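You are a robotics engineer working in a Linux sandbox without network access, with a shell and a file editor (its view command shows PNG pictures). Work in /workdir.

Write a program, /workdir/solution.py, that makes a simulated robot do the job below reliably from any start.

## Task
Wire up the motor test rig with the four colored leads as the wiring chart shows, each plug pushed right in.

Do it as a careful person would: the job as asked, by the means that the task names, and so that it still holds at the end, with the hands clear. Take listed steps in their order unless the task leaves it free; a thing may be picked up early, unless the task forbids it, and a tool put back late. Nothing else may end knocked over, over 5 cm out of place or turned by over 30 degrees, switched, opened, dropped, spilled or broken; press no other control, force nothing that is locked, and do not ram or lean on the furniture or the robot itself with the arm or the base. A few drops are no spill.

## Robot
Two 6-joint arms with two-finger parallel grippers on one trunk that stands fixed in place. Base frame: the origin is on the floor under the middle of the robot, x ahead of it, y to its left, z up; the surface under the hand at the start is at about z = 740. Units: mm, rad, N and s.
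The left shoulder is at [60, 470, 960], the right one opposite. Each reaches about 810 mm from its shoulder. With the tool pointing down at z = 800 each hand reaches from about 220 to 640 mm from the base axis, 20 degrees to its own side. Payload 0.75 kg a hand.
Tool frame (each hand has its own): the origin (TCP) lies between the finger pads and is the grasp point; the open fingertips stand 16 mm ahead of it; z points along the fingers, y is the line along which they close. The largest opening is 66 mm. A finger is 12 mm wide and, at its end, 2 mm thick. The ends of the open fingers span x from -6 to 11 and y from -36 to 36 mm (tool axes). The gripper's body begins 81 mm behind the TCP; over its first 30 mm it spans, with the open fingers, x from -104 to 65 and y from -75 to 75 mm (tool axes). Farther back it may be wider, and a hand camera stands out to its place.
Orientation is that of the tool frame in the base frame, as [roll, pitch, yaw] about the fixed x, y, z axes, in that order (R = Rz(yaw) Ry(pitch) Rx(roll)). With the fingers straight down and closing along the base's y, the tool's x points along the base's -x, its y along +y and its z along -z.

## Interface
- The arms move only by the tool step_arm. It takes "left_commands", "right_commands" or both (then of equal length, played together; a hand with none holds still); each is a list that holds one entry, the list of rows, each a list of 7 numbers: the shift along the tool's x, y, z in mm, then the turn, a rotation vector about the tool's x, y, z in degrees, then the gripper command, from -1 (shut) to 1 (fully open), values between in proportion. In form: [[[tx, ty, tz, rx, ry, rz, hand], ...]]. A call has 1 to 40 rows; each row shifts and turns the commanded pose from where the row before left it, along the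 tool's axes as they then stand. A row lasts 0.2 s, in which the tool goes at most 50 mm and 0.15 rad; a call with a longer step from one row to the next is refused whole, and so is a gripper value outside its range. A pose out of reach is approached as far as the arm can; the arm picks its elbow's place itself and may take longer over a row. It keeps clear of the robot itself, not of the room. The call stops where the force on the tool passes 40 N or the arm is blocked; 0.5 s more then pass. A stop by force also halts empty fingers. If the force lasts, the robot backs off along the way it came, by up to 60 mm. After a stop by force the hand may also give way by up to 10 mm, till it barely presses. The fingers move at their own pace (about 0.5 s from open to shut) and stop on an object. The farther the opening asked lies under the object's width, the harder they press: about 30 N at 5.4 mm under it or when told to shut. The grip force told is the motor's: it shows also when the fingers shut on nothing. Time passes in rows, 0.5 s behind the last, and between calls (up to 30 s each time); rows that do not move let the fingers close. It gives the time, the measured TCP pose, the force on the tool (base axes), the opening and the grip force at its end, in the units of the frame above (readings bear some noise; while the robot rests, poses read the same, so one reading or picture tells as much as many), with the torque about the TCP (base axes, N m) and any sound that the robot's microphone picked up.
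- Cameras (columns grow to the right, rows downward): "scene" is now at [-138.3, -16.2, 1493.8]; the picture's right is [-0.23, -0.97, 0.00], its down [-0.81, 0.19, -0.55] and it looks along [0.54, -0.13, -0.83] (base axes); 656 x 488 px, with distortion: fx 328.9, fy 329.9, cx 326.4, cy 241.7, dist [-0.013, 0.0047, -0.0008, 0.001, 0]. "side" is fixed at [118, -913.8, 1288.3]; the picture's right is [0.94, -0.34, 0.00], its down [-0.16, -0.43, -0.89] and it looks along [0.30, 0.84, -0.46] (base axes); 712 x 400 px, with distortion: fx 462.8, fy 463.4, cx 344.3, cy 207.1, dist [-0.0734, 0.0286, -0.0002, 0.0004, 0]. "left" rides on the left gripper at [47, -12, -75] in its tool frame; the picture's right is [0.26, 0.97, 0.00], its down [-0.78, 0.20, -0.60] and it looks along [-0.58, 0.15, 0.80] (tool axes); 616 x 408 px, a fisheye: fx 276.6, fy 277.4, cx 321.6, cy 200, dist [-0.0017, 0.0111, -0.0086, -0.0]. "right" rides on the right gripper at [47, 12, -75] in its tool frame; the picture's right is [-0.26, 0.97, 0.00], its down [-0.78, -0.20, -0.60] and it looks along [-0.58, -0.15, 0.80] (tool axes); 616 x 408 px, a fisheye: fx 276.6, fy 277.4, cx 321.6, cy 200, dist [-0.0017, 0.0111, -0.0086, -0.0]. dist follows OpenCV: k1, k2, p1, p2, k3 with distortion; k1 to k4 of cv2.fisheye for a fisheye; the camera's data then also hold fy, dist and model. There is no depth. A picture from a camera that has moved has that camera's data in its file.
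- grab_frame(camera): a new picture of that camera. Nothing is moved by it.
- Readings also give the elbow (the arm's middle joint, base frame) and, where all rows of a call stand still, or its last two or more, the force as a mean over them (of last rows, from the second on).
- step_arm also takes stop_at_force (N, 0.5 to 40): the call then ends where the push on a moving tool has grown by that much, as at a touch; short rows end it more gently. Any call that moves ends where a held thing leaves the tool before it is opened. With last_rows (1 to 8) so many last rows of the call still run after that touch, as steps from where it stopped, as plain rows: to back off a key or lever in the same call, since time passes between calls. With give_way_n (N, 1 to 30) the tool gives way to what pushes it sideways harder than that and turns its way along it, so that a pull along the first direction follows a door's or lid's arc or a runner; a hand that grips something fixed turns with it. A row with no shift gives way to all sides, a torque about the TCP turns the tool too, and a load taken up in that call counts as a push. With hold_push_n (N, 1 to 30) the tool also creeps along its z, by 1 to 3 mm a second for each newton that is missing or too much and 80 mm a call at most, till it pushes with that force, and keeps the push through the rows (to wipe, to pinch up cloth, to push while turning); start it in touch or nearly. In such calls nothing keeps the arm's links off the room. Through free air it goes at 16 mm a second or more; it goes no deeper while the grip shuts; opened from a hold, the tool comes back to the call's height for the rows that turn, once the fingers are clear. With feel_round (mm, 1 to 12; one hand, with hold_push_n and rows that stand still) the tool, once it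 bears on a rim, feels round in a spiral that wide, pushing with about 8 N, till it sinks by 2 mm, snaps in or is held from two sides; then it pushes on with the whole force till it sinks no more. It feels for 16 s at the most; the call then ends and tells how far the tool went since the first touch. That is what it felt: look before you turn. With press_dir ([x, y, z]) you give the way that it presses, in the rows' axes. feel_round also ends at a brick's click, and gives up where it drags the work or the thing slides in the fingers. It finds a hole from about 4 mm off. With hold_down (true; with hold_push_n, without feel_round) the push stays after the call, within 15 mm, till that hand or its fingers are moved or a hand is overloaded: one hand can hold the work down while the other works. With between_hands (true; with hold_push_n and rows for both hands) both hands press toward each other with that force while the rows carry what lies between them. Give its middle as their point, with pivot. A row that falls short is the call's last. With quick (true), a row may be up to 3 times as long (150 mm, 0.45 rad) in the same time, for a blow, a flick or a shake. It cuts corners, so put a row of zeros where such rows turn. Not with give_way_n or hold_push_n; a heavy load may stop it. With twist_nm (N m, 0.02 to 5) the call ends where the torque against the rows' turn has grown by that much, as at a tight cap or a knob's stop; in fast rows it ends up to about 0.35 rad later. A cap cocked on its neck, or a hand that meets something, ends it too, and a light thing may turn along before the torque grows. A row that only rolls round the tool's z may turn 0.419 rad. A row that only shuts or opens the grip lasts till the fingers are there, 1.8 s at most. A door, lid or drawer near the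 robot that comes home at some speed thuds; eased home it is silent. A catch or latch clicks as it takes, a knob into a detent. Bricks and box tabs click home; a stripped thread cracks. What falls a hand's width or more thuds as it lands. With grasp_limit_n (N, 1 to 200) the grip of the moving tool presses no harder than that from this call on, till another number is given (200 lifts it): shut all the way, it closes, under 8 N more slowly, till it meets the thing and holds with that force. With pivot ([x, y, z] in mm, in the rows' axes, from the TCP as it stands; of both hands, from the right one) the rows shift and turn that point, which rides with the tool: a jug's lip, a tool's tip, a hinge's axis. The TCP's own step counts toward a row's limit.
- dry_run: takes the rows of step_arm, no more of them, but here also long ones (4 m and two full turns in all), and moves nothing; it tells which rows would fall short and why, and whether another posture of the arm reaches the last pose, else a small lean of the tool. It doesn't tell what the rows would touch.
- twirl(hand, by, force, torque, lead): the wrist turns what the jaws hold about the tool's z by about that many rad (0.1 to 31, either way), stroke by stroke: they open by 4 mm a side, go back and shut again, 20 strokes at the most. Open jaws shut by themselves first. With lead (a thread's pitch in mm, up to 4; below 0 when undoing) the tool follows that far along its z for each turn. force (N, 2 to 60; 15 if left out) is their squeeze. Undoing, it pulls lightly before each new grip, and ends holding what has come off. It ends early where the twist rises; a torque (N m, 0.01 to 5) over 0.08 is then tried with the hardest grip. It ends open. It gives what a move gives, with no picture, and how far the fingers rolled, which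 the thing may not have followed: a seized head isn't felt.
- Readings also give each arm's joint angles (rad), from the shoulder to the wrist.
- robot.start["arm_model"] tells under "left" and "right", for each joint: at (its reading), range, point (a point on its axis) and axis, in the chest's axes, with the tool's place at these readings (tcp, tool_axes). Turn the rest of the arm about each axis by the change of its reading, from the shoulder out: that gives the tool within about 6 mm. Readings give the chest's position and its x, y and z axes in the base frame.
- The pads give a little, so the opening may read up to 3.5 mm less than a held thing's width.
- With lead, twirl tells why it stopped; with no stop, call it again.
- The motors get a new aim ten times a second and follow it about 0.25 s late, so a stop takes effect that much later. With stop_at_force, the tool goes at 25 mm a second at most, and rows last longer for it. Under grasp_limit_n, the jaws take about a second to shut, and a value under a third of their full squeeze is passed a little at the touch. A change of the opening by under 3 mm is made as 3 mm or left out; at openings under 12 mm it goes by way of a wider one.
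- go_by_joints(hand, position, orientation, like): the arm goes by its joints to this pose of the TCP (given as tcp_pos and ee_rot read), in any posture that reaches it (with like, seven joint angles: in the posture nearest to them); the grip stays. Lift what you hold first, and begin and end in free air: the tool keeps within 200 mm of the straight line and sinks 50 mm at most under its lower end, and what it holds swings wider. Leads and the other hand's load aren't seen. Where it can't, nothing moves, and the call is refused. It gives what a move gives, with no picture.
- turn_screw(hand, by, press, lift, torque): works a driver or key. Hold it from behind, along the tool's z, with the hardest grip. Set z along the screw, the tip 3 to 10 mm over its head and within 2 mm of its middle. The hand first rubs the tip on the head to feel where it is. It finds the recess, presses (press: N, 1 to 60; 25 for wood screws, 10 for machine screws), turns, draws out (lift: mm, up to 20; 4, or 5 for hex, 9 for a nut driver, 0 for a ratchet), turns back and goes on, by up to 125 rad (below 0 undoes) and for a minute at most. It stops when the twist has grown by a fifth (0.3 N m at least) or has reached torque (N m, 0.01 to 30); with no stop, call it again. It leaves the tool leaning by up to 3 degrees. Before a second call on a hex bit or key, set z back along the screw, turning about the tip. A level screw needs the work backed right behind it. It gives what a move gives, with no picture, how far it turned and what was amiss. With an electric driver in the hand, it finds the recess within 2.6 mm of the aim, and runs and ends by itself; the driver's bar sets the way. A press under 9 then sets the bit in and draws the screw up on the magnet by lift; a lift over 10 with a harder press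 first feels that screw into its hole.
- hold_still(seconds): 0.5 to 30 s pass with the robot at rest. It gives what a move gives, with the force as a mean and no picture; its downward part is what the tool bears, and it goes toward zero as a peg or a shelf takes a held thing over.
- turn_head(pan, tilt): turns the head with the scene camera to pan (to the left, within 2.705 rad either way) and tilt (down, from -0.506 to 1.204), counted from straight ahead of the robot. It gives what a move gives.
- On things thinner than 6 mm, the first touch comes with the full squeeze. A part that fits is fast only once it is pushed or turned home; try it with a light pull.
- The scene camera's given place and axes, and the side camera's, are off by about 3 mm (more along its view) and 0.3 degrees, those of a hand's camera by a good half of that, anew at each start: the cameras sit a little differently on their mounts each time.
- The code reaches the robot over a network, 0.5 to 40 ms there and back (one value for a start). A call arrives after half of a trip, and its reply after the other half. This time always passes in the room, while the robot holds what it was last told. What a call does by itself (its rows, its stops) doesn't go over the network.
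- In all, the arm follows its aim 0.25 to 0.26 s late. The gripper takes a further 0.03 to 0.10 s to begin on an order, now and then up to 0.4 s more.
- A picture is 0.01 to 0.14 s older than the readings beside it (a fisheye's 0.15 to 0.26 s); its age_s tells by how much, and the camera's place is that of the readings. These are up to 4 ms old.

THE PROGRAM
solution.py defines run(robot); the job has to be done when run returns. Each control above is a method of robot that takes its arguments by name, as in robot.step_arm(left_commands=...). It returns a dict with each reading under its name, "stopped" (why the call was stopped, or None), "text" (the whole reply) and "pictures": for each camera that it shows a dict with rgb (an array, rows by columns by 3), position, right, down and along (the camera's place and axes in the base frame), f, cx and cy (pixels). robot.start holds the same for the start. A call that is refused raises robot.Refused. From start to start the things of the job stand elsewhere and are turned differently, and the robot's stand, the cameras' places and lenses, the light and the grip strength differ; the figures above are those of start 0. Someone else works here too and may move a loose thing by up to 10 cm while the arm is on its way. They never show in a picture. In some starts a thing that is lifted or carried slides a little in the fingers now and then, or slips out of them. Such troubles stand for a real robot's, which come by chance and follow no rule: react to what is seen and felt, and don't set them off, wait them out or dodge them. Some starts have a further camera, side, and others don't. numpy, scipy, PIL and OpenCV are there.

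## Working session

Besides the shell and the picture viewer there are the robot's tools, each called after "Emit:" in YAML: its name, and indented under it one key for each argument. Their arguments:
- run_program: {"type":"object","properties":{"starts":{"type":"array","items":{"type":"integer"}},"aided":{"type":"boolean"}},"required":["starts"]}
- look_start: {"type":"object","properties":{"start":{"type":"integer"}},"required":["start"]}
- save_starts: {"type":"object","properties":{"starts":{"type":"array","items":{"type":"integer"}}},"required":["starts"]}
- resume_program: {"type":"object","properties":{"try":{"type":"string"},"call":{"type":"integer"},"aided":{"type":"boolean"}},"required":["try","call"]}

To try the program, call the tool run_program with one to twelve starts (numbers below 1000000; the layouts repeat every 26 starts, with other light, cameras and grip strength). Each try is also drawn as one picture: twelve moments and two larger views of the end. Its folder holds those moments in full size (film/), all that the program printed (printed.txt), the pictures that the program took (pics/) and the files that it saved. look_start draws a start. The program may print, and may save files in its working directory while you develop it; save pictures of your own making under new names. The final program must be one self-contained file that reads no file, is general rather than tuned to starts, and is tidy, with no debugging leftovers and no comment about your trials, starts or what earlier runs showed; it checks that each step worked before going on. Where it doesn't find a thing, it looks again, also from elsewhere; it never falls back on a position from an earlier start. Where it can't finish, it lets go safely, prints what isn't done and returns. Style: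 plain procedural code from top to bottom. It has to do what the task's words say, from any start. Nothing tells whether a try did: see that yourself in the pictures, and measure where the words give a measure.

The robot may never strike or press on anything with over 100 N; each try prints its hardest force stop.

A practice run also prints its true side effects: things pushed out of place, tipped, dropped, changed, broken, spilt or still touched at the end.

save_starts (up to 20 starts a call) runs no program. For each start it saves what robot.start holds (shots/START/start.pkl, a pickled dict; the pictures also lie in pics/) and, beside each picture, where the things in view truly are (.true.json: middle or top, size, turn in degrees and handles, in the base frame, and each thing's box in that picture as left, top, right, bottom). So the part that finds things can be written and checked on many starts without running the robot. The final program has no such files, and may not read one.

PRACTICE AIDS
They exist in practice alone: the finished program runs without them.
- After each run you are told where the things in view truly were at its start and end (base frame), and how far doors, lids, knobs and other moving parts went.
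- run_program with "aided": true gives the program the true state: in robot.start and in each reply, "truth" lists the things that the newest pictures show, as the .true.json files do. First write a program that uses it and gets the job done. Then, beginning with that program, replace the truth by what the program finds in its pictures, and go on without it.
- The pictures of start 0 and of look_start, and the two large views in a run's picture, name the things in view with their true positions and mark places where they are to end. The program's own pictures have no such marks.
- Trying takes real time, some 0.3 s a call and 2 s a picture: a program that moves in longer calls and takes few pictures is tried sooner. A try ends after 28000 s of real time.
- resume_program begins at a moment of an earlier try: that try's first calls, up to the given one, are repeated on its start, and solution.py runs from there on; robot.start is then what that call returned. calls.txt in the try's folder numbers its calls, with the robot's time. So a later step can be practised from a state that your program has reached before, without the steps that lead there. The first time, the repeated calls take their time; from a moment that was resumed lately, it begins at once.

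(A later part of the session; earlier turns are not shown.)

```bash
cd /workdir && cat src/d_job.py | head -520
```

```text
# ---------------------------------------------------------------- overview

def survey(bot, rig):
    """Looks at the whole table with the hands out of the way; returns the view if it shows the rig."""
    for hand in HANDS:
        park(bot, rig, hand)
    pan = (0.0, 0.15, -0.15)[rig.searches % 3]
    if pan != bot.pan:
        note(bot, bot.robot.turn_head(pan=pan, tilt=0.85))
        bot.pan = pan
    TAG[0] = ('survey', dict(rig.boxes), list(rig.filled))  #D
    view = look(bot, 'scene')
    boxes = {}
    for name in BOXES:
        p, R, share = box_from_above(view, name, rig.boxes.get(name))
        if name in rig.boxes and (share < 0.7 or np.linalg.norm(p - rig.boxes[name][0]) > 8):
            p, R, share = max((p, R, share), box_from_above(view, name), key=lambda found: found[2])
        if name not in rig.boxes or share < 0.7 or np.linalg.norm(p - rig.boxes[name][0]) > 3: print(' box', name, p, round(np.degrees(heading_of(R))), round(share, 2))  #D
        if share < 0.5:
            return None
        boxes[name] = p, R
    rig.boxes, rig.holds, rig.seen = boxes, {}, {}
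    rig.map = map_table(view, rig)
    return view if rig.map else None


def map_table(view, rig):
    """The table before the boxes as the head camera sees it; None if the mat isn't found."""
    for name, low, high in blocks_of(rig):
        hide(view, rig.boxes[name][0] + grid(*zip(low, high)) @ rig.boxes[name][1].T)
    places, colours, seen = top_view(view, np.arange(170, 640, 2.0), np.arange(-600, 600, 2.0), TABLE + PLUG_HALF)
    for name, (p, R) in rig.boxes.items():
        local = (places - p) @ R
        seen &= (local[..., 0] < -10) | (np.abs(local[..., 1]) > BOXES[name]['half'] + 35)
    maps = colour_maps(colours, seen, 2.0)
    mat = cv2.morphologyEx(maps.pop('mat').astype(np.uint8), cv2.MORPH_OPEN, np.ones((9, 9)))
    _, labels, stats, _ = cv2.connectedComponentsWithStats(cv2.morphologyEx(mat, cv2.MORPH_CLOSE, np.ones((17, 17))))
    if len(stats) < 2:
        return None
    hull = cv2.convexHull(cv2.findNonZero((labels == 1 + np.argmax(stats[1:, 4])).astype(np.uint8)))
    on_mat = cv2.fillConvexPoly(np.zeros_like(mat), hull, 1)
    # The lane is a strip of the mat that lies before the loops of the connected leads.
    lane = max(places[on_mat > 0][:, 0].min() + 50, rig.boxes['controller'][0][0] - 215)
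    cables = cable_maps(colours, seen, 2.0)
    return SimpleNamespace(places=places, likeness=maps, cables=cables, lane=lane, eye=view['p'],
                           off_mat=2 * cv2.distanceTransform(1 - on_mat, cv2.DIST_L2, 3), barred=~seen | (on_mat == 0))


def marks_near(places, marks, colour):
    """How many of the marks for a colour lie close to each place."""
    return sum(np.linalg.norm((places - mark)[..., :2], axis=-1) < 25 for other, mark in marks if other == colour)


def loose_plugs(rig, colour):
    """The likeliest loose plugs of a colour in the overview, without those looked for in vain."""
    penalty = 0.45 * ramp(rig.map.off_mat, 0, 6) + marks_near(rig.map.places, rig.in_vain, colour)
    spots = best_spots(rig.map.places, rig.map.likeness[colour], PLUG_SHAPE, len(free_sockets(rig, colour)), penalty)
    return [spot for spot in spots if spot.score > 0.4]


def anchor_of(rig, colour):
    """The place on the table under the rear of the lead's plug that is in, if one is."""
    for socket in rig.wiring[colour]:
        if socket in rig.filled:
            p, R = socket_pose(rig, socket)
            return p - R @ [40, 0, SOCKET_HEIGHT - PLUG_HALF]
    return None


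def cable_spots(rig, colour, plugs):
    """Places where a lead's cable can be pinched near a loose end, each with its length from the anchor."""
    places, cables, anchor = rig.map.places, rig.map.cables, anchor_of(rig, colour)
    own = ramp(cv2.GaussianBlur(2 * cables[colour] - sum(cables.values()), (0, 0), 1), 0.05, 0.4) * ~rig.map.barred
    points = places[own > 0.5]
    if not len(points):
        return []
    ends = [anchor] if anchor is not None else [plug.p for plug in plugs] or points[:1]
    tree = cKDTree(points)
    gaps, first = tree.query(ends)
    along = np.min(dijkstra(tree.sparse_distance_matrix(tree, 25), indices=first) + gaps[:, None], 0)
    length = np.where(np.isinf(along), cKDTree(ends).query(points)[0], along)[tree.query(places)[1]]
    to_end = length if anchor is None else LEAD - 25 - length
    penalty = np.abs(to_end - 55) / 500 + 0.3 * covered(rig, places) + marks_near(places, rig.mishaps, colour)
    penalty += sum(np.linalg.norm(places - plug.p, axis=-1) < 42 for plug in plugs)
    spots = best_spots(places, own.astype(np.float32), CABLE_SHAPE, 6, penalty)
    for spot in spots:
        spot.length = length[spot.cell]
    return [spot for spot in spots if spot.score > 0.1]


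def crowding(rig, plug):
    """The length of cable that lies or hovers where the fingers would close around a plug."""
    near = np.linalg.norm(rig.map.places - plug.p, axis=-1) < 80
    R, sight = rot_z(plug.heading), plug.p - rig.map.eye
    local, inside = (rig.map.places[near] - plug.p) @ R, False
    for height in range(0, 37, 6):
        along, aside, _ = (local + height * sight @ R / sight[2]).T
        inside |= (along > -24 - 0.5 * height) & (along < 12) & (np.abs(aside) < 17)
    own = (np.abs(local[:, 1]) < 11) & (local[:, 0] < 38)
    return 0.6 * np.sum(sum(rig.map.cables.values())[near] * inside * ~own)


def under_loop(rig, colour, places):
    """How surely, from 0 to 1, places on the table lie under a lead's loop once it is connected."""
    (a, A), (b, B) = (socket_pose(rig, socket) for socket in rig.wiring[colour])
    span, offset = np.linalg.norm(b - a), places - (a + b) / 2
    inside = np.minimum(span / 2 - np.abs(offset @ unit(b - a)), 170 - 0.3 * span + offset @ unit(A[:, 0] + B[:, 0]))
    return ramp(inside, -35, 5)


def covered(rig, places):
    return sum(under_loop(rig, colour, places) for colour in rig.wiring if not free_sockets(rig, colour))


def laying_cost(rig, colour):
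    """For each place of the overview, how ill it suits a plug of this colour that is to be taken again."""
    clutter = np.maximum(rig.map.barred, sum(rig.map.cables.values()) - 0.7 * rig.map.cables[colour])
    return 30 * cv2.blur(clutter.astype(np.float32), (35, 35)) + 4 * covered(rig, rig.map.places)


def free_places(rig, colour, *near):
    """The best places for laying a plug down near the given points, and their costs."""
    places, anchor = rig.map.places[::12, ::12].reshape(-1, 3), anchor_of(rig, colour)
    way = sum(np.linalg.norm(places - point, axis=-1) for point in near)
    cost = laying_cost(rig, colour)[::12, ::12].ravel() + (way + np.abs(places[:, 1])) / 150
    if anchor is not None:
        cost += np.maximum(np.linalg.norm(places - anchor, axis=-1) - (LEAD - 75), 0) / 8
    order = np.argsort(cost)[:150]
    return places[order], cost[order]


# ---------------------------------------------------------------- planning

def grasp_pose(plug, tilt, backward=False):
    """The hand's pose with the fingertips on the table, beside the middle of a plug's body."""
    R = tool_axes(plug.heading + np.pi * backward, tilt)
    return plug.p - rot_z(plug.heading) @ [-3 if backward else 9, 0, PLUG_HALF - 1] - R @ HEEL, R


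def seat_pose(p, R, tilt, roll):
    """The hand's pose around a plug that is home in the socket at p."""
    T = R @ tool_axes(0, tilt, roll)
    return p - R @ rot([roll, 0, 0]) @ [PLUG_FRONT + 9, 0, PLUG_HALF] - T @ HEEL, T


def strain(arm, rig, poses):
    """A cost for passing close to limits or things; infinite where a pose can't be taken."""
    room = min(leeway(arm, *pose) for pose in poses)
    if room < 0:
        return np.inf
    gap = min(clearance(rig, *pose) for pose in poses)
    return np.inf if gap < 3 else 3 * ramp(room, 0.25, 0) ** 2 + 8 * ramp(gap, 16, 3) ** 2


def grasp_strain(arm, rig, plug, tilt, backward=False):
    p, R = grasp_pose(plug, tilt, backward)
    return strain(arm, rig, [(p - back * R[:, 2], R) for back in (0, 50, HOVER)] + [(p + 50 * UP, R)])


def possible_holds(bot, rig, hand):
    """The poses in which a hand can press on the controller's heat sink or lid, with their costs."""
    foot, Q = rig.boxes['controller']
    arm, side, holds = bot.arms[hand], HANDS[hand], []
    points = np.vstack([HAND_POINTS[HAND_POINTS[:, 2] < -35], WRIST_POINTS])
    spots = np.vstack([grid([72, 92], [0, 25, 48], [BOXES['controller']['height']]),
                       grid([24], [25, 50, 80], [BOXES['controller']['top']])])
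    for (x, y, z), heading, tilt, spin in itertools.product(spots, np.radians(range(-90, 16, 15)),
                                                            (0.3, 0.55, 0.75, 0.9, 1.0), (-1, -0.5, 0, 0.5, 1)):
        T = tool_axes(side * heading, tilt) @ rot_z(spin)
        p = foot + Q @ [x, side * y, z] - T @ [2.5, 0, 17]
        room = min(leeway(arm, p + height * UP, T) for height in (0, -20, 45))
        gap = clearance(rig, p, T, points) if room > 0.08 else 0
        if gap > 10:
            cost = y / 60 + tilt + 0.3 * abs(spin) + 2 * ramp(room, 0.3, 0.08) ** 2 + 2 * ramp(gap, 30, 10) ** 2
            holds.append(SimpleNamespace(cost=cost, p=p, R=T, body=body_of(arm, p, T)[::2]))
    return sorted(holds, key=lambda hold: hold.cost)


def best_hold(bot, rig, hand, busy_pose):
    """The cost of the best hold that keeps clear of the other arm in its pose, and that hold."""
    if hand not in rig.holds:
        rig.holds[hand] = possible_holds(bot, rig, hand)
    busy, best = cKDTree(body_of(bot.arms[OTHER[hand]], *busy_pose)), (np.inf, None)
    for hold in rig.holds[hand]:
        if hold.cost >= best[0]:
            break
        gap = busy.query(hold.body, distance_upper_bound=75)[0].min()
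        cost = hold.cost + 4 * ramp(gap, 75, 35) ** 2
        if gap > 35 and cost < best[0]:
            best = cost, hold
            hold.gap = gap  #D
    return best


def ways_to_plug_in(bot, rig, socket):
    """For each hand and tilt of the fingers that will do at a socket: the cost and the best roll."""
    p, R = socket_pose(rig, socket)
    ways = {}
    for hand, tilt in itertools.product(HANDS, (0.25, 0.35, 0.45, 0.55, 0.62)):
        best = np.inf, 0
        for roll in (0, 0.15, -0.15, 0.3, -0.3, 0.45, -0.45):
            home, T = seat_pose(p, R, tilt, roll)
            poses = [(home - back * R[:, 0], T) for back in (0, 40, 88)] + [(p + R @ OVER_SOCKET, T)]
            cost = strain(bot.arms[hand], rig, poses) + 3 * abs(roll) + 6 * abs(tilt - 0.42)
            if socket[0] == 'controller' and cost < best[0]:
                # The controller is light: unheld, it gives way, above all to a push near its ends.
                unheld = 7 if abs(socket_offset(socket)[1]) > 50 else 3
                cost += min(0.4 * best_hold(bot, rig, OTHER[hand], (home, T))[0], unheld)
            best = min(best, (cost, roll))
        if best[0] < np.inf:
            ways[hand, tilt] = best
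    return ways


def make_move(cost, target, hand, tilt, backward, socket=None, roll=0.0, lay_at=None):
    return SimpleNamespace(cost=cost, target=target, hand=hand, tilt=tilt, backward=backward,
                           socket=socket, roll=roll, lay_at=lay_at)


def easiest_grasps(bot, rig, target):
    grasps = sorted((grasp_strain(bot.arms[hand], rig, target, tilt, backward) + 2 * abs(tilt - 0.25) + backward,
                     hand, tilt, backward)
                    for hand, tilt, backward in itertools.product(HANDS, (0, 0.12, 0.25, 0.4, 0.55), (False, True)))
    return [grasp for grasp in grasps if grasp[0] < np.inf][:4]


def plan_direct(bot, rig, plug, socket, ways):
    """The easiest way to take a plug from where it lies right to a socket; its cost is infinite if there is none."""
    best = make_move(np.inf, plug, None, 0, False)
    for (hand, tilt), (cost, roll) in sorted(ways.items(), key=lambda way: way[1]):
        if cost < best.cost:
            cost += grasp_strain(bot.arms[hand], rig, plug, tilt)
            best = make_move(cost, plug, hand, tilt, False, socket, roll) if cost < best.cost else best
    return best


def plan_relay(bot, rig, colour, plug, socket, ways):
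    """The easiest way to lay a plug on a free place from which it can go right to a socket."""
    grasps = easiest_grasps(bot, rig, plug)
    places, cost = free_places(rig, colour, plug.p, socket_pose(rig, socket)[0])

    @functools.cache
    def onward(k, steps):
        laid = SimpleNamespace(p=places[k], heading=np.radians(15 * steps))
        return min(plan_direct(bot, rig, laid, socket, ways).cost, 16)

    best, least = make_move(np.inf, plug, None, 0, False), np.inf
    for k in range(len(places)):
        if not grasps or cost[k] + grasps[0][0] + min(ways.values())[0] > least:
            break
        # Let go, the plug springs most of the way round to where its cable trails.
        trailing = np.arctan2(*(places[k] - plug.p + 100 * rot_z(plug.heading)[:, 0])[1::-1])
        for heading in np.radians(range(-90, 91, 30)):
            laid = SimpleNamespace(p=places[k], heading=heading)
            bend = wrap(trailing - heading)
            second = np.mean([onward(k, round((heading + 0.6 * bend) / np.radians(15)) + d) for d in (-1, 1)])
            if second < 16 and cost[k] + grasps[0][0] + second < least:
                first, *grasp = min((grasp[0] + grasp_strain(bot.arms[grasp[1]], rig, laid, *grasp[2:]), *grasp[1:])
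                                    for grasp in grasps)
                total = cost[k] + first + second + 0.3 * bend ** 2
                if total < least:
                    best, least = make_move(first + second, plug, *grasp, socket, lay_at=laid), total
    return best


def plan_move(bot, rig, colour, plugs, ways):
    """What to do next with a lead: a plug, the hand that takes it and where it goes; None if nothing will do."""
    pairs = [(plug, socket) for plug in plugs for socket in ways if ways[socket]]
    direct = [plan_direct(bot, rig, plug, socket, ways[socket]) for plug, socket in pairs]

    def burden(plug, socket):
        way = np.linalg.norm(plug.p - socket_pose(rig, socket)[0])
        return way / 100 + 5 * covered(rig, plug.p) + min(crowding(rig, plug) / 8, 3) + 4 * ramp(plug.score, 1, 0.6)

    def other_end(plug, socket):
        cost = sum(min(move.cost, 8) + 0.8 * burden(*pair) for pair, move in zip(pairs, direct)
                   if pair[0] is not plug and pair[1] != socket)
        # The lead should neither cross itself nor come to lie over its other plug.
        here = socket_pose(rig, socket)[0][1]
        for other, there in itertools.product(plugs, rig.wiring[colour]):
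            if other is not plug and there != socket:
                side = np.sign(other.p[1] - plug.p[1])
                cost += 3 * (side * (socket_pose(rig, there)[0][1] - here) < 0) + 3 * ramp(side * (other.p[1] - here), 50, 20)
        return cost

    best, least, detour = None, np.inf, 3.5 + 2 * rig.relays[colour]
    for (plug, socket), move in sorted(zip(pairs, direct), key=lambda entry: burden(*entry[0])):
        besides = burden(plug, socket) + other_end(plug, socket) + 6 * marks_near(plug.p, rig.mishaps, colour)
        if not may_take(rig, colour, plug):
            continue
        if min(ways[socket].values())[0] + detour < min(move.cost, least - besides):
            relay = plan_relay(bot, rig, colour, plug, socket, ways[socket])
            relay.cost += detour
            move = min(move, relay, key=lambda option: option.cost)
        if move.cost + besides < least:
            best, least = move, move.cost + besides
    return best


def may_take(rig, colour, plug):
    """A plug is left alone if taking it has gone wrong twice; if it lies under other leads, tugs come first."""
    lies_free = plug.score > 0.8 and covered(rig, plug.p) < 0.95
    return marks_near(plug.p, rig.mishaps, colour) < 2 and (lies_free or rig.tugs[colour] >= 2)


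def plan_tug(bot, rig, colour, plugs):
    """The easiest way to pinch a lead's cable and draw its loose end to a free place; None if there is none."""
    anchor, room = anchor_of(rig, colour), laying_cost(rig, colour).astype(np.float32)
    places = rig.map.places[::10, ::10].reshape(-1, 3)
    socket = np.mean([socket_pose(rig, s)[0] for s in free_sockets(rig, colour)], 0)

    def cost_at(points):
        return sample(room, (points - rig.map.places[0, 0])[None, :, 1::-1] / 2)[0]

    best = None
    for spot in cable_spots(rig, colour, plugs):
        end = min([plug.p - spot.p for plug in plugs if np.linalg.norm(plug.p - spot.p) < 130],
                  key=np.linalg.norm, default=np.zeros(3))
        shift = places - spot.p
        trailing = places + np.linalg.norm(end) * unit(end - shift)
        cost = (cost_at(places) + cost_at(places + end) + cost_at(trailing)) / 2 + 2 * covered(rig, places - shift / 2)
        cost += np.abs(np.linalg.norm(shift, axis=1) - 110) / 25 + 6 * ramp(unit(shift) @ unit(end), 0, 1)
        cost += np.linalg.norm(places - socket, axis=1) / 200 + crowding(rig, spot) / 6 - 8 * spot.score
        if anchor is not None:
            reach = max(spot.length - 10, np.linalg.norm(spot.p - anchor))
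            cost[np.linalg.norm(places - anchor, axis=1) > reach] = np.inf
        for (first, *grasp), k in itertools.product(easiest_grasps(bot, rig, spot), np.argsort(cost)[:25]):
            if first + cost[k] < (best.cost if best else np.inf):
                laid = SimpleNamespace(p=places[k], heading=spot.heading)
                total = first + cost[k] + strain(bot.arms[grasp[0]], rig, [grasp_pose(laid, *grasp[1:])])
                if total < (best.cost if best else np.inf):
                    best = make_move(total, spot, *grasp, lay_at=laid)
    return best


def choose_lead(rig, loose):
    """The lead to go on with: a begun one, or else one that lies near its sockets and will bury no loose plugs."""
    def cost(colour):
        free = free_sockets(rig, colour)
        ways = [np.linalg.norm(plug.p - socket_pose(rig, s)[0]) for plug in loose[colour] for s in free]
        buried = sum(under_loop(rig, colour, np.array([plug.p for plug in plugs])).min()
                     for other, plugs in loose.items() if other != colour and plugs)
        begun = 8 * (len(free) == 1) + 5 * (rig.relays[colour] + rig.tugs[colour] > 0)
        return np.mean(ways or 600) / 100 + min(buried, 1) - begun + 3 * max(rig.failures[colour] - 2, 0)

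    return min(loose, key=cost)


# ---------------------------------------------------------------- taking and laying down

def hover(bot, rig, colour, move, find):
    """Brings the open hand over the move's target; returns the target as it is seen from there, or None."""
    print(' plan', move.hand, move.target.p, round(np.degrees(move.target.heading)), 'tilt', move.tilt, move.backward, move.socket, (move.lay_at.p, round(np.degrees(move.lay_at.heading))) if move.lay_at else move.roll, round(move.cost, 1))  #D
    park(bot, rig, OTHER[move.hand])
    p, R = grasp_pose(move.target, move.tilt, move.backward)
    bot.arms[move.hand].grip = OPEN / 33 - 1
    if not travel(bot, rig, move.hand, p - HOVER * R[:, 2], R):
        return None
    TAG[0] = ('hover' if find is plug_on_table else 'cable', colour, move.target)  #D
    return find(look(bot, move.hand), colour, move.target, 50)


def approach(bot, rig, colour, plugs, sockets):
    """Brings a hand over one of the plugs; returns the move that suits it as it is seen from there."""
    ways = {socket: ways_to_plug_in(bot, rig, socket) for socket in sockets}
    tried = plugs
    for attempt in range(3):
        move = plan_move(bot, rig, colour, plugs, ways)
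        if not move:
            break
        planned, seen = move.target, hover(bot, rig, colour, move, plug_on_table)
        tried = tried if attempt else [planned]
        if not seen:
            rig.in_vain.append((colour, tried[0].p))
            return None
        as_planned = np.linalg.norm((seen.p - planned.p)[:2]) < 25 and abs(wrap(seen.heading - planned.heading)) < 0.35
        if as_planned and leeway(bot.arms[move.hand], *grasp_pose(seen, move.tilt, move.backward)) > -0.02:
            move.target, move.mapped_at = seen, tried[0].p
            return move
        seen.p[2], seen.score = TABLE + PLUG_HALF, planned.score
        plugs = [seen]
    rig.mishaps += [(colour, plug.p) for plug in tried]
    return None


def close_in(bot, colour, move, find):
    """Goes down toward the target in two steps and follows it; returns the two views of it, or None."""
    looks = []
    for back in (55, 26):
        p, R = grasp_pose(move.target, move.tilt, move.backward)
        if not settle(bot, move.hand, p - back * R[:, 2], R, 3):
            return None
        TAG[0] = ('near' if find is plug_on_table else 'cable', colour, move.target)  #D
        view = look(bot, move.hand)
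        seen = find(view, colour, move.target, 20)
        if not seen or abs(wrap(seen.heading - move.target.heading)) > 0.5:
            return None
        move.target = seen
        looks.append((view, seen))
    return looks


def pinch(bot, move):
    """Sets the fingertips on the table beside the target and shuts them; returns the opening, or None."""
    hand, target = move.hand, move.target
    p, R = grasp_pose(target, move.tilt, move.backward)
    if not touch_down(bot, hand, p, R, 8):
        return None
    # The table's height tells how far along the line of sight the target lies.
    tcp, T = measured(bot, hand)
    height = (tcp + T @ HEEL)[2] + PLUG_HALF
    rise = height - target.p[2]
    target.p = np.r_[(target.p + (rise - 0.4 * np.clip(rise, -6, 6)) * target.sight)[:2], height]
    p, R = grasp_pose(target, move.tilt, move.backward)
    if not (nudge(bot, hand, p + 6 * UP, R) and nudge(bot, hand, p + 3 * UP, R)
            and settle(bot, hand, p + 0.3 * UP, R, 1.5, 2) and set_fingers(bot, hand, 0)):
        return None
    print('   grip', bot.reply[hand + '_opening'], bot.reply[hand + '_gripper_force'], measured(bot, hand)[0] - p, force_on(bot, hand))  #D
    return bot.reply[hand + '_opening']


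def take(bot, colour, move, wary):
    """Takes the plug under the hand and lifts it; returns its pose in the tool's frame, or None."""
    hand, looks = move.hand, close_in(bot, colour, move, plug_on_table)
    if not looks:
        return None
    others = [other for other in TINT if other != colour or not move.backward]
    in_the_way = cable_in_the_way(looks, others, -move.tilt if move.backward else move.tilt)
    if in_the_way: print('   in the way', in_the_way)  #D
    if in_the_way > (12 if wary else 60) or abs((pinch(bot, move) or 0) - HELD) > 0.8:
        return None
    tcp, T = measured(bot, hand)
    if not (nudge(bot, hand, tcp + 50 * UP, T, free=False) and holds_plug(bot, hand)):
        return None
    return (move.target.p - tcp) @ T * [1, 0, 1], T.T @ rot_z(move.target.heading)


def let_go(bot, hand):
    """Opens the fingers and draws them clear of the plug."""
    p, R = measured(bot, hand)
    set_fingers(bot, hand, OPEN)
    return nudge(bot, hand, p + 15 * UP - 20 * R[:, 2], R, free=False)


def lay_down(bot, rig, hand, p, R):
    done = travel(bot, rig, hand, p + 50 * UP, R) and touch_down(bot, hand, p, R, 7)
    done = done and nudge(bot, hand, measured(bot, hand)[0] + 2 * UP, R, free=False)
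    return let_go(bot, hand) and done


def tug(bot, rig, colour, plugs):
    """Draws a lead by its cable till a plug that can't be taken where it is lies free; True if it was drawn."""
    move = plan_tug(bot, rig, colour, plugs)
    if not move:
        print('RESULT no tug')  #D
        return False
    mapped_at, hand = move.target.p, move.hand
    move.target = hover(bot, rig, colour, move, cable_on_table)
    drawn = bool(move.target and close_in(bot, colour, move, cable_on_table) and (pinch(bot, move) or 0) > 0.8)
    if drawn:
        p, R = measured(bot, hand)
        way = np.linspace(p, p + move.lay_at.p - mapped_at, 5) + 14 * UP
        drawn = all(nudge(bot, hand, point, R, free=False) for point in way)
    if bot.arms[hand].grip < -0.9:
        let_go(bot, hand)
    if not drawn:
        rig.mishaps.append((colour, mapped_at))
    print('RESULT tug', drawn)  #D
    return drawn


def draw_along(bot, rig, move):
    """Lifts the lead and carries it along the lane till its other end lies free before the controller's middle."""
    hand, middle = move.hand, rig.boxes['controller'][0][1]
    side = np.sign(socket_pose(rig, move.socket)[0][1] - middle)
    for height, x, tilt in itertools.product((220, 170, 120), rig.map.lane + np.array([30, 60, 0]), (0.4, 0.2, 0.6)):
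        y = middle + side * np.sqrt(LEAD ** 2 - (height - 20) ** 2)
        poses = [(np.array([x, y + part * (measured(bot, hand)[0][1] - y), TABLE + height]),
                  tool_axes(-part * HANDS[hand], tilt)) for part in (0.6, 0)]
        if all(leeway(bot.arms[hand], *pose) > 0.1 for pose in poses):
            print('   draw', height, x, tilt)  #D
            return all(travel(bot, rig, hand, *pose) for pose in poses)
    return True


# ---------------------------------------------------------------- plugging in

# A hand is turned by some degrees from how it reads. So a job has the socket's axes twice:
# as that hand sees them (R) and as it has to move along them (axes).

def note_socket(job, view, hole, R):
    tcp = view['tool'][0]
    job.hole, job.R = tcp + job.axes @ R.T @ (hole - tcp), R


def socket_in(job, view):
    """The pose in which a view of the job's hand should show the socket."""
    tcp = view['tool'][0]
    return tcp + job.R @ job.axes.T @ (job.hole - tcp), job.R


def at_socket(job, p, T):
    """The reading with which the hand has this pose in the socket's frame."""
    return job.hole + job.axes @ p, job.R @ T


def find_socket(bot, rig, job):
    """Looks at the box from above its face and notes where the socket is; returns the view, or None."""
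    name, (p, R) = job.socket[0], socket_pose(rig, job.socket)
    last = rig.seen.get((job.hand, name))
    for aside in (0, 25 * HANDS[job.hand]):
        if not travel(bot, rig, job.hand, p + R @ (OVER_SOCKET + [0, aside, 0]), R @ tool_axes(0, job.tilt, job.roll)):
            return None
        TAG[0] = ('box', job.socket, last or rig.boxes[name])  #D
        view = look(bot, job.hand)
        foot, Q, share = box_from_hand(view, name, *(last or rig.boxes[name]), rig.filled)
        print('   box', job.socket[1], (foot + Q @ socket_offset(job.socket) - p) @ R, np.degrees(rotvec(R.T @ Q)), round(share, 2))  #D
        if share > 0.5:
            if last:   # a push may have shifted the box
```

```bash
cd /workdir && sed -n 520,931p src/d_job.py
```

```text
            if last:   # a push may have shifted the box
                turned = rot_z(heading_of(Q) - heading_of(last[1])) @ R
                rig.boxes[name], rig.holds = (rig.boxes[name][0] + (foot - last[0]) * [1, 1, 0], turned), {}
            rig.seen[job.hand, name], job.axes = (foot, Q), rig.boxes[name][1]
            note_socket(job, view, foot + Q @ socket_offset(job.socket), Q)
            return view
    return None


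def pin_place(bot, job):
    """Where the tip of the held plug's pin is in the socket's frame."""
    p, T = measured(bot, job.hand)
    return (p - job.hole) @ job.axes + T @ (job.held[0] + job.held[1] @ PIN_TIP) @ job.R


def around_pin(job, depth, aside=(0, 0), pitch=0.0, yaw=0.0):
    """The hand's pose in the socket's frame with the pin at this depth, in line or leaning about the mouth."""
    lean = rot([0, pitch, yaw])
    T = lean @ rot_y(-0.03) @ rot([job.roll, 0, 0]) @ job.held[1].T
    return [depth / 2, *aside] + lean[:, 0] * depth / 2 - T @ (job.held[0] + job.held[1] @ PIN_TIP), T


def pin_pose(job, *place, **lean):
    return at_socket(job, *around_pin(job, *place, **lean))


def look_at_pin(bot, job, span, over_mat):
    """Measures the held plug and its socket in one picture; False if either isn't seen."""
    view = look(bot, job.hand)
    LOG[-1]['tag'] = ('socket', job.colour, job.socket, *socket_in(job, view), job.held, span)  #D
    plug_share = 1
    if over_mat or job.colour != 'black':   # before a dark box, a black plug's outline isn't sure
        job.held, plug_share = plug_in_hand(view, job.colour, job.held)
    tcp, T = view['tool']
    plug = tcp + T @ job.held[0], T @ job.held[1]
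    hole, R, share = socket_from_hand(view, job.socket, *socket_in(job, view), plug, span)
    moved = (hole - socket_in(job, view)[0]) @ R  #D
    if share > 0.55:
        note_socket(job, view, hole, R)
    print('   socket moved', moved, round(share, 2), 'tip', job.held[0] + job.held[1] @ PIN_TIP, round(plug_share, 2), 'at', pin_place(bot, job))  #D
    return share > 0.55 and plug_share > 0.4 and holds_plug(bot, job.hand)


def has_room(bot, rig, job, depth):
    """Whether the hand can hold the pin at this depth; the rig is known as the head camera sees it."""
    p, T = around_pin(job, depth)
    hole, R = socket_pose(rig, job.socket)
    return leeway(bot.arms[job.hand], *at_socket(job, p, T)) > -0.05 and clearance(rig, hole + R @ p, R @ T) > 0


def line_up(bot, rig, job, stage):
    """Brings the pin close before the hole in three stages with a look at each; a failed look goes one back."""
    for attempt in range(7):
        depth, span = ((-70, 14), (-22, 6), (-8, 3))[stage]
        # From afar, the socket shows between the fingers only with the hand a little to the side.
        aside = job.aim + [HANDS[job.hand] * (depth + 8) * (0.22, 0.22, 0.36, 0.08)[attempt % 4], 0]
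        if not (has_room(bot, rig, job, depth) and has_room(bot, rig, job, 12)):
            print('   strained')  #D
            return False
        if not all(nudge(bot, job.hand, *pin_pose(job, depth - back, aside)) for back in (6, 0)):
            return False
        seen = look_at_pin(bot, job, span, stage == 0)
        if not holds_plug(bot, job.hand) or seen and stage == 2:
            return seen
        stage = stage + 1 if seen else max(stage - 1, 0)
    return False


def rock(bot, job, push):
    """Pushes or pulls the plug while the hand rocks about the pin, so that the pin doesn't bind."""
    depth = pin_place(bot, job)[0]
    sway = (0.07 if depth < 9 else 0.045) * np.sin(np.linspace(0, 2 * np.pi, 13))
    done = press_through(bot, job.hand, [pin_pose(job, depth, job.aim, a, job.yaw) for a in sway], push * job.axes[:, 0])
    job.aim = np.clip((job.aim + pin_place(bot, job)[1:]) / 2, (-10, -1.2), (10, 1.2))
    print('     push', push, pin_place(bot, job), force_on(bot, job.hand) @ job.R, truth(bot, job))  #D
    return done


def ease_off(bot, hand):
    send(bot, hand, [pressing(bot.arms[hand], *measured(bot, hand), np.zeros(3))])


def feed_pin(bot, job):
    """Feeds the pin gently into the hole; False if it meets the box's face instead."""
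    hand = job.hand
    for depth in (-5.5, -4.6, -4, -3.4, -2.8, -2.2):
        if not nudge(bot, hand, *pin_pose(job, depth, job.aim)):
            return False
        miss = np.linalg.norm(pin_place(bot, job)[1:] - job.aim)
        if depth > -5 and miss < 0.7:
            break
    if miss > 2.5:
        print('     off aim', pin_place(bot, job))  #D
        return False
    note(bot, bot.robot.hold_still(seconds=0.5))
    rest = force_on(bot, hand)
    trace = [str(pin_place(bot, job))]  #D
    for depth in np.arange(1.5, 14, 2):
        if not nudge(bot, hand, *pin_pose(job, depth, job.aim), free=False, still=2):
            return False
        trace.append('%.1f:%.0f' % (pin_place(bot, job)[0], (force_on(bot, hand) - rest) @ job.R[:, 0]))  #D
        if (rest - force_on(bot, hand)) @ job.axes[:, 0] > 4.5 and pin_place(bot, job)[0] < depth - 1.5:
            break
    print('     in', job.aim, ' '.join(trace), pin_place(bot, job), truth(bot, job))  #D
    first = pin_place(bot, job)[0]
    inside = min(first + 3.5, 8.5)
    for push in (5, 7, 7, 9, 9):
        if first < -3 or pin_place(bot, job)[0] > inside or not rock(bot, job, push):
            break
    return pin_place(bot, job)[0] > inside


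def draw_back(bot, job):
    now, *aside = pin_place(bot, job)
    for depth in (now, now - 4, now - 9, min(now - 12, -22)):
        nudge(bot, job.hand, *pin_pose(job, depth, aside, yaw=job.yaw), free=False)


def hold_controller(bot, rig, job):
    """Presses with the other hand's shut fingers on top of the controller, if it can; returns the hold."""
    hand, (p, T) = OTHER[job.hand], measured(bot, job.hand)
    arm, hold = bot.arms[hand], best_hold(bot, rig, hand, (p + 8 * job.axes[:, 0], T))[1]
    if hold:
        arm.grip = -0.9
        if travel(bot, rig, hand, hold.p + 45 * UP, hold.R) and touch_down(bot, hand, hold.p, hold.R, 16):
            for force in (12, 21):
                send(bot, hand, [pressing(arm, *measured(bot, hand), -force * UP)], still=2, step=5)
        print('   hold', round(hold.cost, 1), round(min(hold.gap, 99)), measured(bot, hand)[0] - hold.p, force_on(bot, hand), round(np.arccos(-hold.R[2, 2]), 2))  #D
    return hold


def push_home(bot, job, box_held):
    """Pushes the plug, harder whenever it sticks, till it snaps or the box gives way; True if it snapped."""
    push, catch = 7, np.inf
    for _ in range(18):
        depth = pin_place(bot, job)[0]
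        if push >= 9 and catch == np.inf:
            catch = np.clip(depth + 1, 12, 17)
        slide = max(depth - catch, 0)
        if not box_held and push >= 9:   # a sliding box turns away from the push
            job.yaw = -np.sign(socket_offset(job.socket)[1]) * (0.009 + 0.008 * slide)
        if bot.snaps > job.snaps or slide > 12 or push > 25 or not rock(bot, job, push):
            break
        push += 2 * (pin_place(bot, job)[0] < depth + 1)
    ease_off(bot, job.hand)
    return bot.snaps > job.snaps


def pull_out(bot, job):
    """Rocks a plug back out of its socket; False if it stays in."""
    outside, pops = pin_place(bot, job)[0] - 8, bot.pops
    for pull in (5, 7, 9, 9, 11, 11, 11, 13):
        if not (holds_plug(bot, job.hand) and rock(bot, job, -pull)):
            break
        if pin_place(bot, job)[0] < outside:
            draw_back(bot, job)
            bot.pops = pops
            return True
    ease_off(bot, job.hand)
    return False


def seat_plug(bot, rig, job):
    """Pushes a plug whose pin has entered home, or else takes it out again; True if it is left in."""
    hold = job.socket[0] == 'controller' and bot.snaps == job.snaps and hold_controller(bot, rig, job)
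    left_in = push_home(bot, job, bool(hold)) or not pull_out(bot, job)
    if hold:
        nudge(bot, OTHER[job.hand], hold.p + 45 * UP, hold.R, free=False)
        park(bot, rig, OTHER[job.hand])
    return left_in


def make_job(bot, colour, socket, hand, tilt, roll, held=None):
    return SimpleNamespace(colour=colour, socket=socket, hand=hand, tilt=tilt, roll=roll, held=held,
                           hole=None, R=None, axes=None, aim=np.zeros(2), yaw=0.0, snaps=bot.snaps)


def face_socket(bot, rig, job):
    """Finds the socket from above and lowers the held plug before it."""
    if not (find_socket(bot, rig, job) and holds_plug(bot, job.hand)):
        return False
    p, T = pin_pose(job, -80, (-14 * HANDS[job.hand], 0))
    return send(bot, job.hand, [(p + 70 * UP, T), (p, T)])


def plug_in(bot, rig, job):
    """Carries the held plug to its socket and pushes it home; True if it is left in."""
    aims, stage, pushes = [(0, 0), (0, 0.6), (0, -0.6), (0, 0), (0.8, 0.2), (-0.8, 0.2), (0, 1.2), (0, -1.2)], 0, 0
    while aims and pushes < 2:
        job.aim, job.yaw = np.array(aims[0], float), 0.0
        if stage == 0 and not face_socket(bot, rig, job):
            return False
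        if not line_up(bot, rig, job, stage):
            draw_back(bot, job)
            return False
        if not feed_pin(bot, job):
            draw_back(bot, job)
            aims = aims[1:]
            stage = 0 if len(aims) % 3 == 2 else 2
        elif seat_plug(bot, rig, job):
            return True
        else:
            stage, pushes = 0, pushes + 1
    return False


def release(bot, rig, job, left_in):
    """Lets go of a plug in its socket and checks it, or else lays it down; True if it is home."""
    if not left_in:
        print('RESULT not in', holds_plug(bot, job.hand))  #D
        hole, R = socket_pose(rig, job.socket)
        places = [SimpleNamespace(p=p, heading=heading_of(R)) for p in free_places(rig, job.colour, hole, hole)[0]]
        place = min(places[:40], key=lambda place: max(grasp_strain(bot.arms[job.hand], rig, place, job.tilt), 2))
        if holds_plug(bot, job.hand):
            lay_down(bot, rig, job.hand, *grasp_pose(place, job.tilt))
        else:
            let_go(bot, job.hand)
        return False
    rig.filled.append(job.socket)
    let_go(bot, job.hand)
    gap, share = gap_of(bot, rig, job)
    home = bot.snaps > job.snaps and not stands_out(gap, share)
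    if not home:
        rig.doubts.append(job.socket)
    print('RESULT', 'in' if home else 'doubt', job.socket[1])  #D
    return home


def gap_of(bot, rig, job):
    """How far the plug stands out of its socket, and how well it is seen."""
    view = find_socket(bot, rig, job)
    if not view:
        return np.inf, 0
    TAG[0] = LOG[-1]['tag'] = ('check', job.colour, job.socket, rig.boxes[job.socket[0]])  #D
    gap, share = gap_at_socket(view, job.colour, *socket_in(job, view))
    print('   check', job.socket[1], 'gap', round(gap, 1), round(share, 2))  #D
    return gap, share


def take_again(bot, job, gap):
    """Grips a plug that stands out of its socket by gap; True if it is held."""
    middle = np.array([-gap - PLUG_FRONT, 0, 0])
    p, T = seat_pose(np.array([-gap, 0, 0]), np.eye(3), job.tilt, job.roll)
    if not settle(bot, job.hand, *at_socket(job, p - 40 * T[:, 2], T), 3):
        return False
    view = look(bot, job.hand)
    hole, R = socket_in(job, view)
    LOG[-1]['tag'] = ('again', job.colour, job.socket, hole, R, (hole + R @ middle, R))  #D
    hole, R, share = socket_from_hand(view, job.socket, hole, R, (hole + R @ middle, R), 8)
    print('   again', round(share, 2))  #D
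    if share < 0.3:
        return False
    note_socket(job, view, hole, R)
    if all(settle(bot, job.hand, *at_socket(job, p - back * T[:, 2], T)) for back in (18, 0)):
        set_fingers(bot, job.hand, 0)
    job.held = (middle - p) @ T, T.T
    job.aim = pin_place(bot, job)[1:]
    return holds_plug(bot, job.hand)


def look_at_plug(bot, rig, socket):
    """Looks at a plug that is in, from up to three sides; returns a job for it, its gap and how well it is seen."""
    colour = next(colour for colour in rig.wiring if socket in rig.wiring[colour])
    rig.filled.remove(socket)
    ways = sorted(ways_to_plug_in(bot, rig, socket).items(), key=lambda way: way[1])
    rig.filled.append(socket)
    job, gap, share = None, np.inf, 0
    for (hand, tilt), (_, roll) in ways[:3]:
        park(bot, rig, OTHER[hand])
        bot.arms[hand].grip = OPEN / 33 - 1
        job = make_job(bot, colour, socket, hand, tilt, roll)
        gap, share = gap_of(bot, rig, job)
        if share > 0.35:
            break
    return job, gap, share


def stands_out(gap, share):
    return gap > 3.5 and share > 0.6


def inspect(bot, rig, socket):
    """Looks closely at a plug that is in doubt and, unless it is home, puts it in afresh; True if it is home."""
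    job, gap, share = look_at_plug(bot, rig, socket)
    if gap == np.inf:
        rig.doubts.append(socket)
        return False
    # Before its black disc, a black plug can't be seen to be home.
    if share > 0.35 and gap < 2.5 and job.colour != 'black':
        return True
    rig.filled.remove(socket)
    if share <= 0.35 or gap > 11:
        return False
    if not take_again(bot, job, gap):
        return release(bot, rig, job, True)
    return release(bot, rig, job, not pull_out(bot, job) or plug_in(bot, rig, job))


# ---------------------------------------------------------------- the job

def move_a_plug(bot, rig, colour, plugs):
    """Puts one of a lead's plugs into a socket, or lays it where that can be done from; True if it worked."""
    sockets = free_sockets(rig, colour)
    way, farthest = max((np.linalg.norm(plug.p - socket_pose(rig, s)[0]), s) for plug in plugs for s in sockets)
    # A lead from afar goes to its farthest socket first, which draws its other end along.
    from_afar = len(sockets) == 2 and way > LEAD + 35
    move = approach(bot, rig, colour, plugs, [farthest] if from_afar else sockets)
    if not move:
        print('RESULT no approach')  #D
        return False
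    held = take(bot, colour, move, wary=rig.tugs[colour] < 2)
    if not held:
        print('RESULT not taken')  #D
        rig.mishaps.append((colour, move.mapped_at))
        if bot.arms[move.hand].grip < -0.9:
            let_go(bot, move.hand)
        return False
    if move.lay_at:
        print('RESULT relay')  #D
        rig.relays[colour] += 1
        return lay_down(bot, rig, move.hand, *grasp_pose(move.lay_at, move.tilt, move.backward))
    job = make_job(bot, colour, move.socket, move.hand, move.tilt, move.roll, held)
    left_in = (not from_afar or draw_along(bot, rig, move)) and plug_in(bot, rig, job)
    if left_in:
        rig.relays[colour] = rig.tugs[colour] = 0
    return release(bot, rig, job, left_in)


def advance_a_lead(bot, rig):
    """Takes the next step with one of the leads that aren't connected yet."""
    loose = {colour: loose_plugs(rig, colour) for colour in rig.wiring if free_sockets(rig, colour)}
    colour = choose_lead(rig, loose)
    print('==', colour, round(bot.reply['t']), [(s.p[:2], round(np.degrees(s.heading)), round(float(s.score), 2)) for s in loose[colour]])  #D
    if any(may_take(rig, colour, plug) for plug in loose[colour]):
        worked = changed = move_a_plug(bot, rig, colour, loose[colour])
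    elif not loose[colour] and rig.searches % 2 == 0:
        rig.searches += 1
        return
    else:
        worked, changed = tug(bot, rig, colour, loose[colour]), True
        rig.tugs[colour] += 1
        rig.searches += rig.searches % 2
    rig.failures[colour] += not worked
    if changed:
        rig.in_vain, rig.mishaps = ([mark for mark in marks if mark[0] != colour] for marks in (rig.in_vain, rig.mishaps))


def wire_up(bot, rig):
    """Works till every plug is in and has been heard or seen to be home; True if it got there."""
    for _ in range(60):
        view = survey(bot, rig)
        rig.wiring = rig.wiring or (view and read_chart(view, rig))
        if not (view and rig.wiring):
            rig.searches += 1
        elif rig.doubts:
            print('== inspect', rig.doubts[0], round(bot.reply['t']))  #D
            socket = rig.doubts.pop(0)
            rig.inspections[socket] += 1
            if rig.inspections[socket] > 4:
                rig.doubts.append(socket)
                return False
            inspect(bot, rig, socket)
        elif len(rig.filled) < len(SOCKETS):
            advance_a_lead(bot, rig)
            if sum(rig.failures.values()) > 11: break  #D
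        elif bot.pops:   # some plug has come loose since it snapped
            rig.doubts, bot.pops = list(SOCKETS), 0
        else:
            print('== final', round(bot.reply['t']))  #D
            rig.doubts = [socket for socket in SOCKETS if stands_out(*look_at_plug(bot, rig, socket)[1:])]
            if not (rig.doubts or bot.pops):
                return True
    return False


def truth(bot, job):  #D
    tcp, T = np.array(bot.reply[job.hand + '_tcp_pos']), bot.reply.get('truth', [])  #D
    P = [x for x in T if x['name'] == job.colour + ' plug' and np.linalg.norm(x['centre'] - tcp) < 40]  #D
    B = [x for x in T if x['name'] == {'supply': 'bench supply', 'controller': 'speed controller', 'motor': 'motor stand'}[job.socket[0]]]  #D
    if not P: return ''  #D
    P = P[0]; yaw = (P['yaw'] + 180) % 180 - 90; tilt = P['tilt'] - 90  #D
    if not B: return 'T ? %s %d %d' % (np.array(P['centre'], int), yaw, tilt)  #D
    B = B[0]; Q = rot_z(np.radians(B['yaw'] + 90))  #D
    hole = np.array([*B['centre'][:2], 740.]) - (59.5 if job.socket[0] == 'supply' else 65) * Q[:, 0] + Q @ socket_offset(job.socket)  #D
    return 'T %s y%d p%d box%s%d' % ((P['centre'] + rot_z(np.radians(yaw)) @ rot_y(-np.radians(tilt)) @ [30, 0, 0] - hole) @ Q, yaw - B['yaw'] - 90, tilt, np.array(B['centre'][:2], int), B['yaw'] + 90)  #D
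  #D
  #D
def run(robot):
    bot = SimpleNamespace(robot=robot, reply=robot.start, pan=None, snaps=0, pops=0,
                          arms={hand: make_arm(robot.start, hand) for hand in HANDS})
    for hand, arm in bot.arms.items():
        arm.command = measured(bot, hand)
        arm.camera = camera_mount(bot, hand, robot.start['pictures'][hand])
    rig = SimpleNamespace(boxes={}, seen={}, map=None, holds={}, wiring=None, filled=[], doubts=[], searches=0,
                          in_vain=[], mishaps=[], relays=Counter(), tugs=Counter(), failures=Counter(),
                          inspections=Counter())
    try:
        done = wire_up(bot, rig)
    except robot.Refused as refusal:
        print('The robot refused a move:', refusal)
        done = False
    for hand in HANDS:
        if holds_plug(bot, hand):
            let_go(bot, hand)
        park(bot, rig, hand)
    if done:
        print('All eight plugs are home.')
    elif not rig.wiring:
        print('Not done: the rig or its chart was not found.')
    else:
        left = [' '.join(s) for s in SOCKETS if s not in rig.filled or s in rig.doubts]
        print('Not done:', ', '.join(left) or 'the last check of the plugs')
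```

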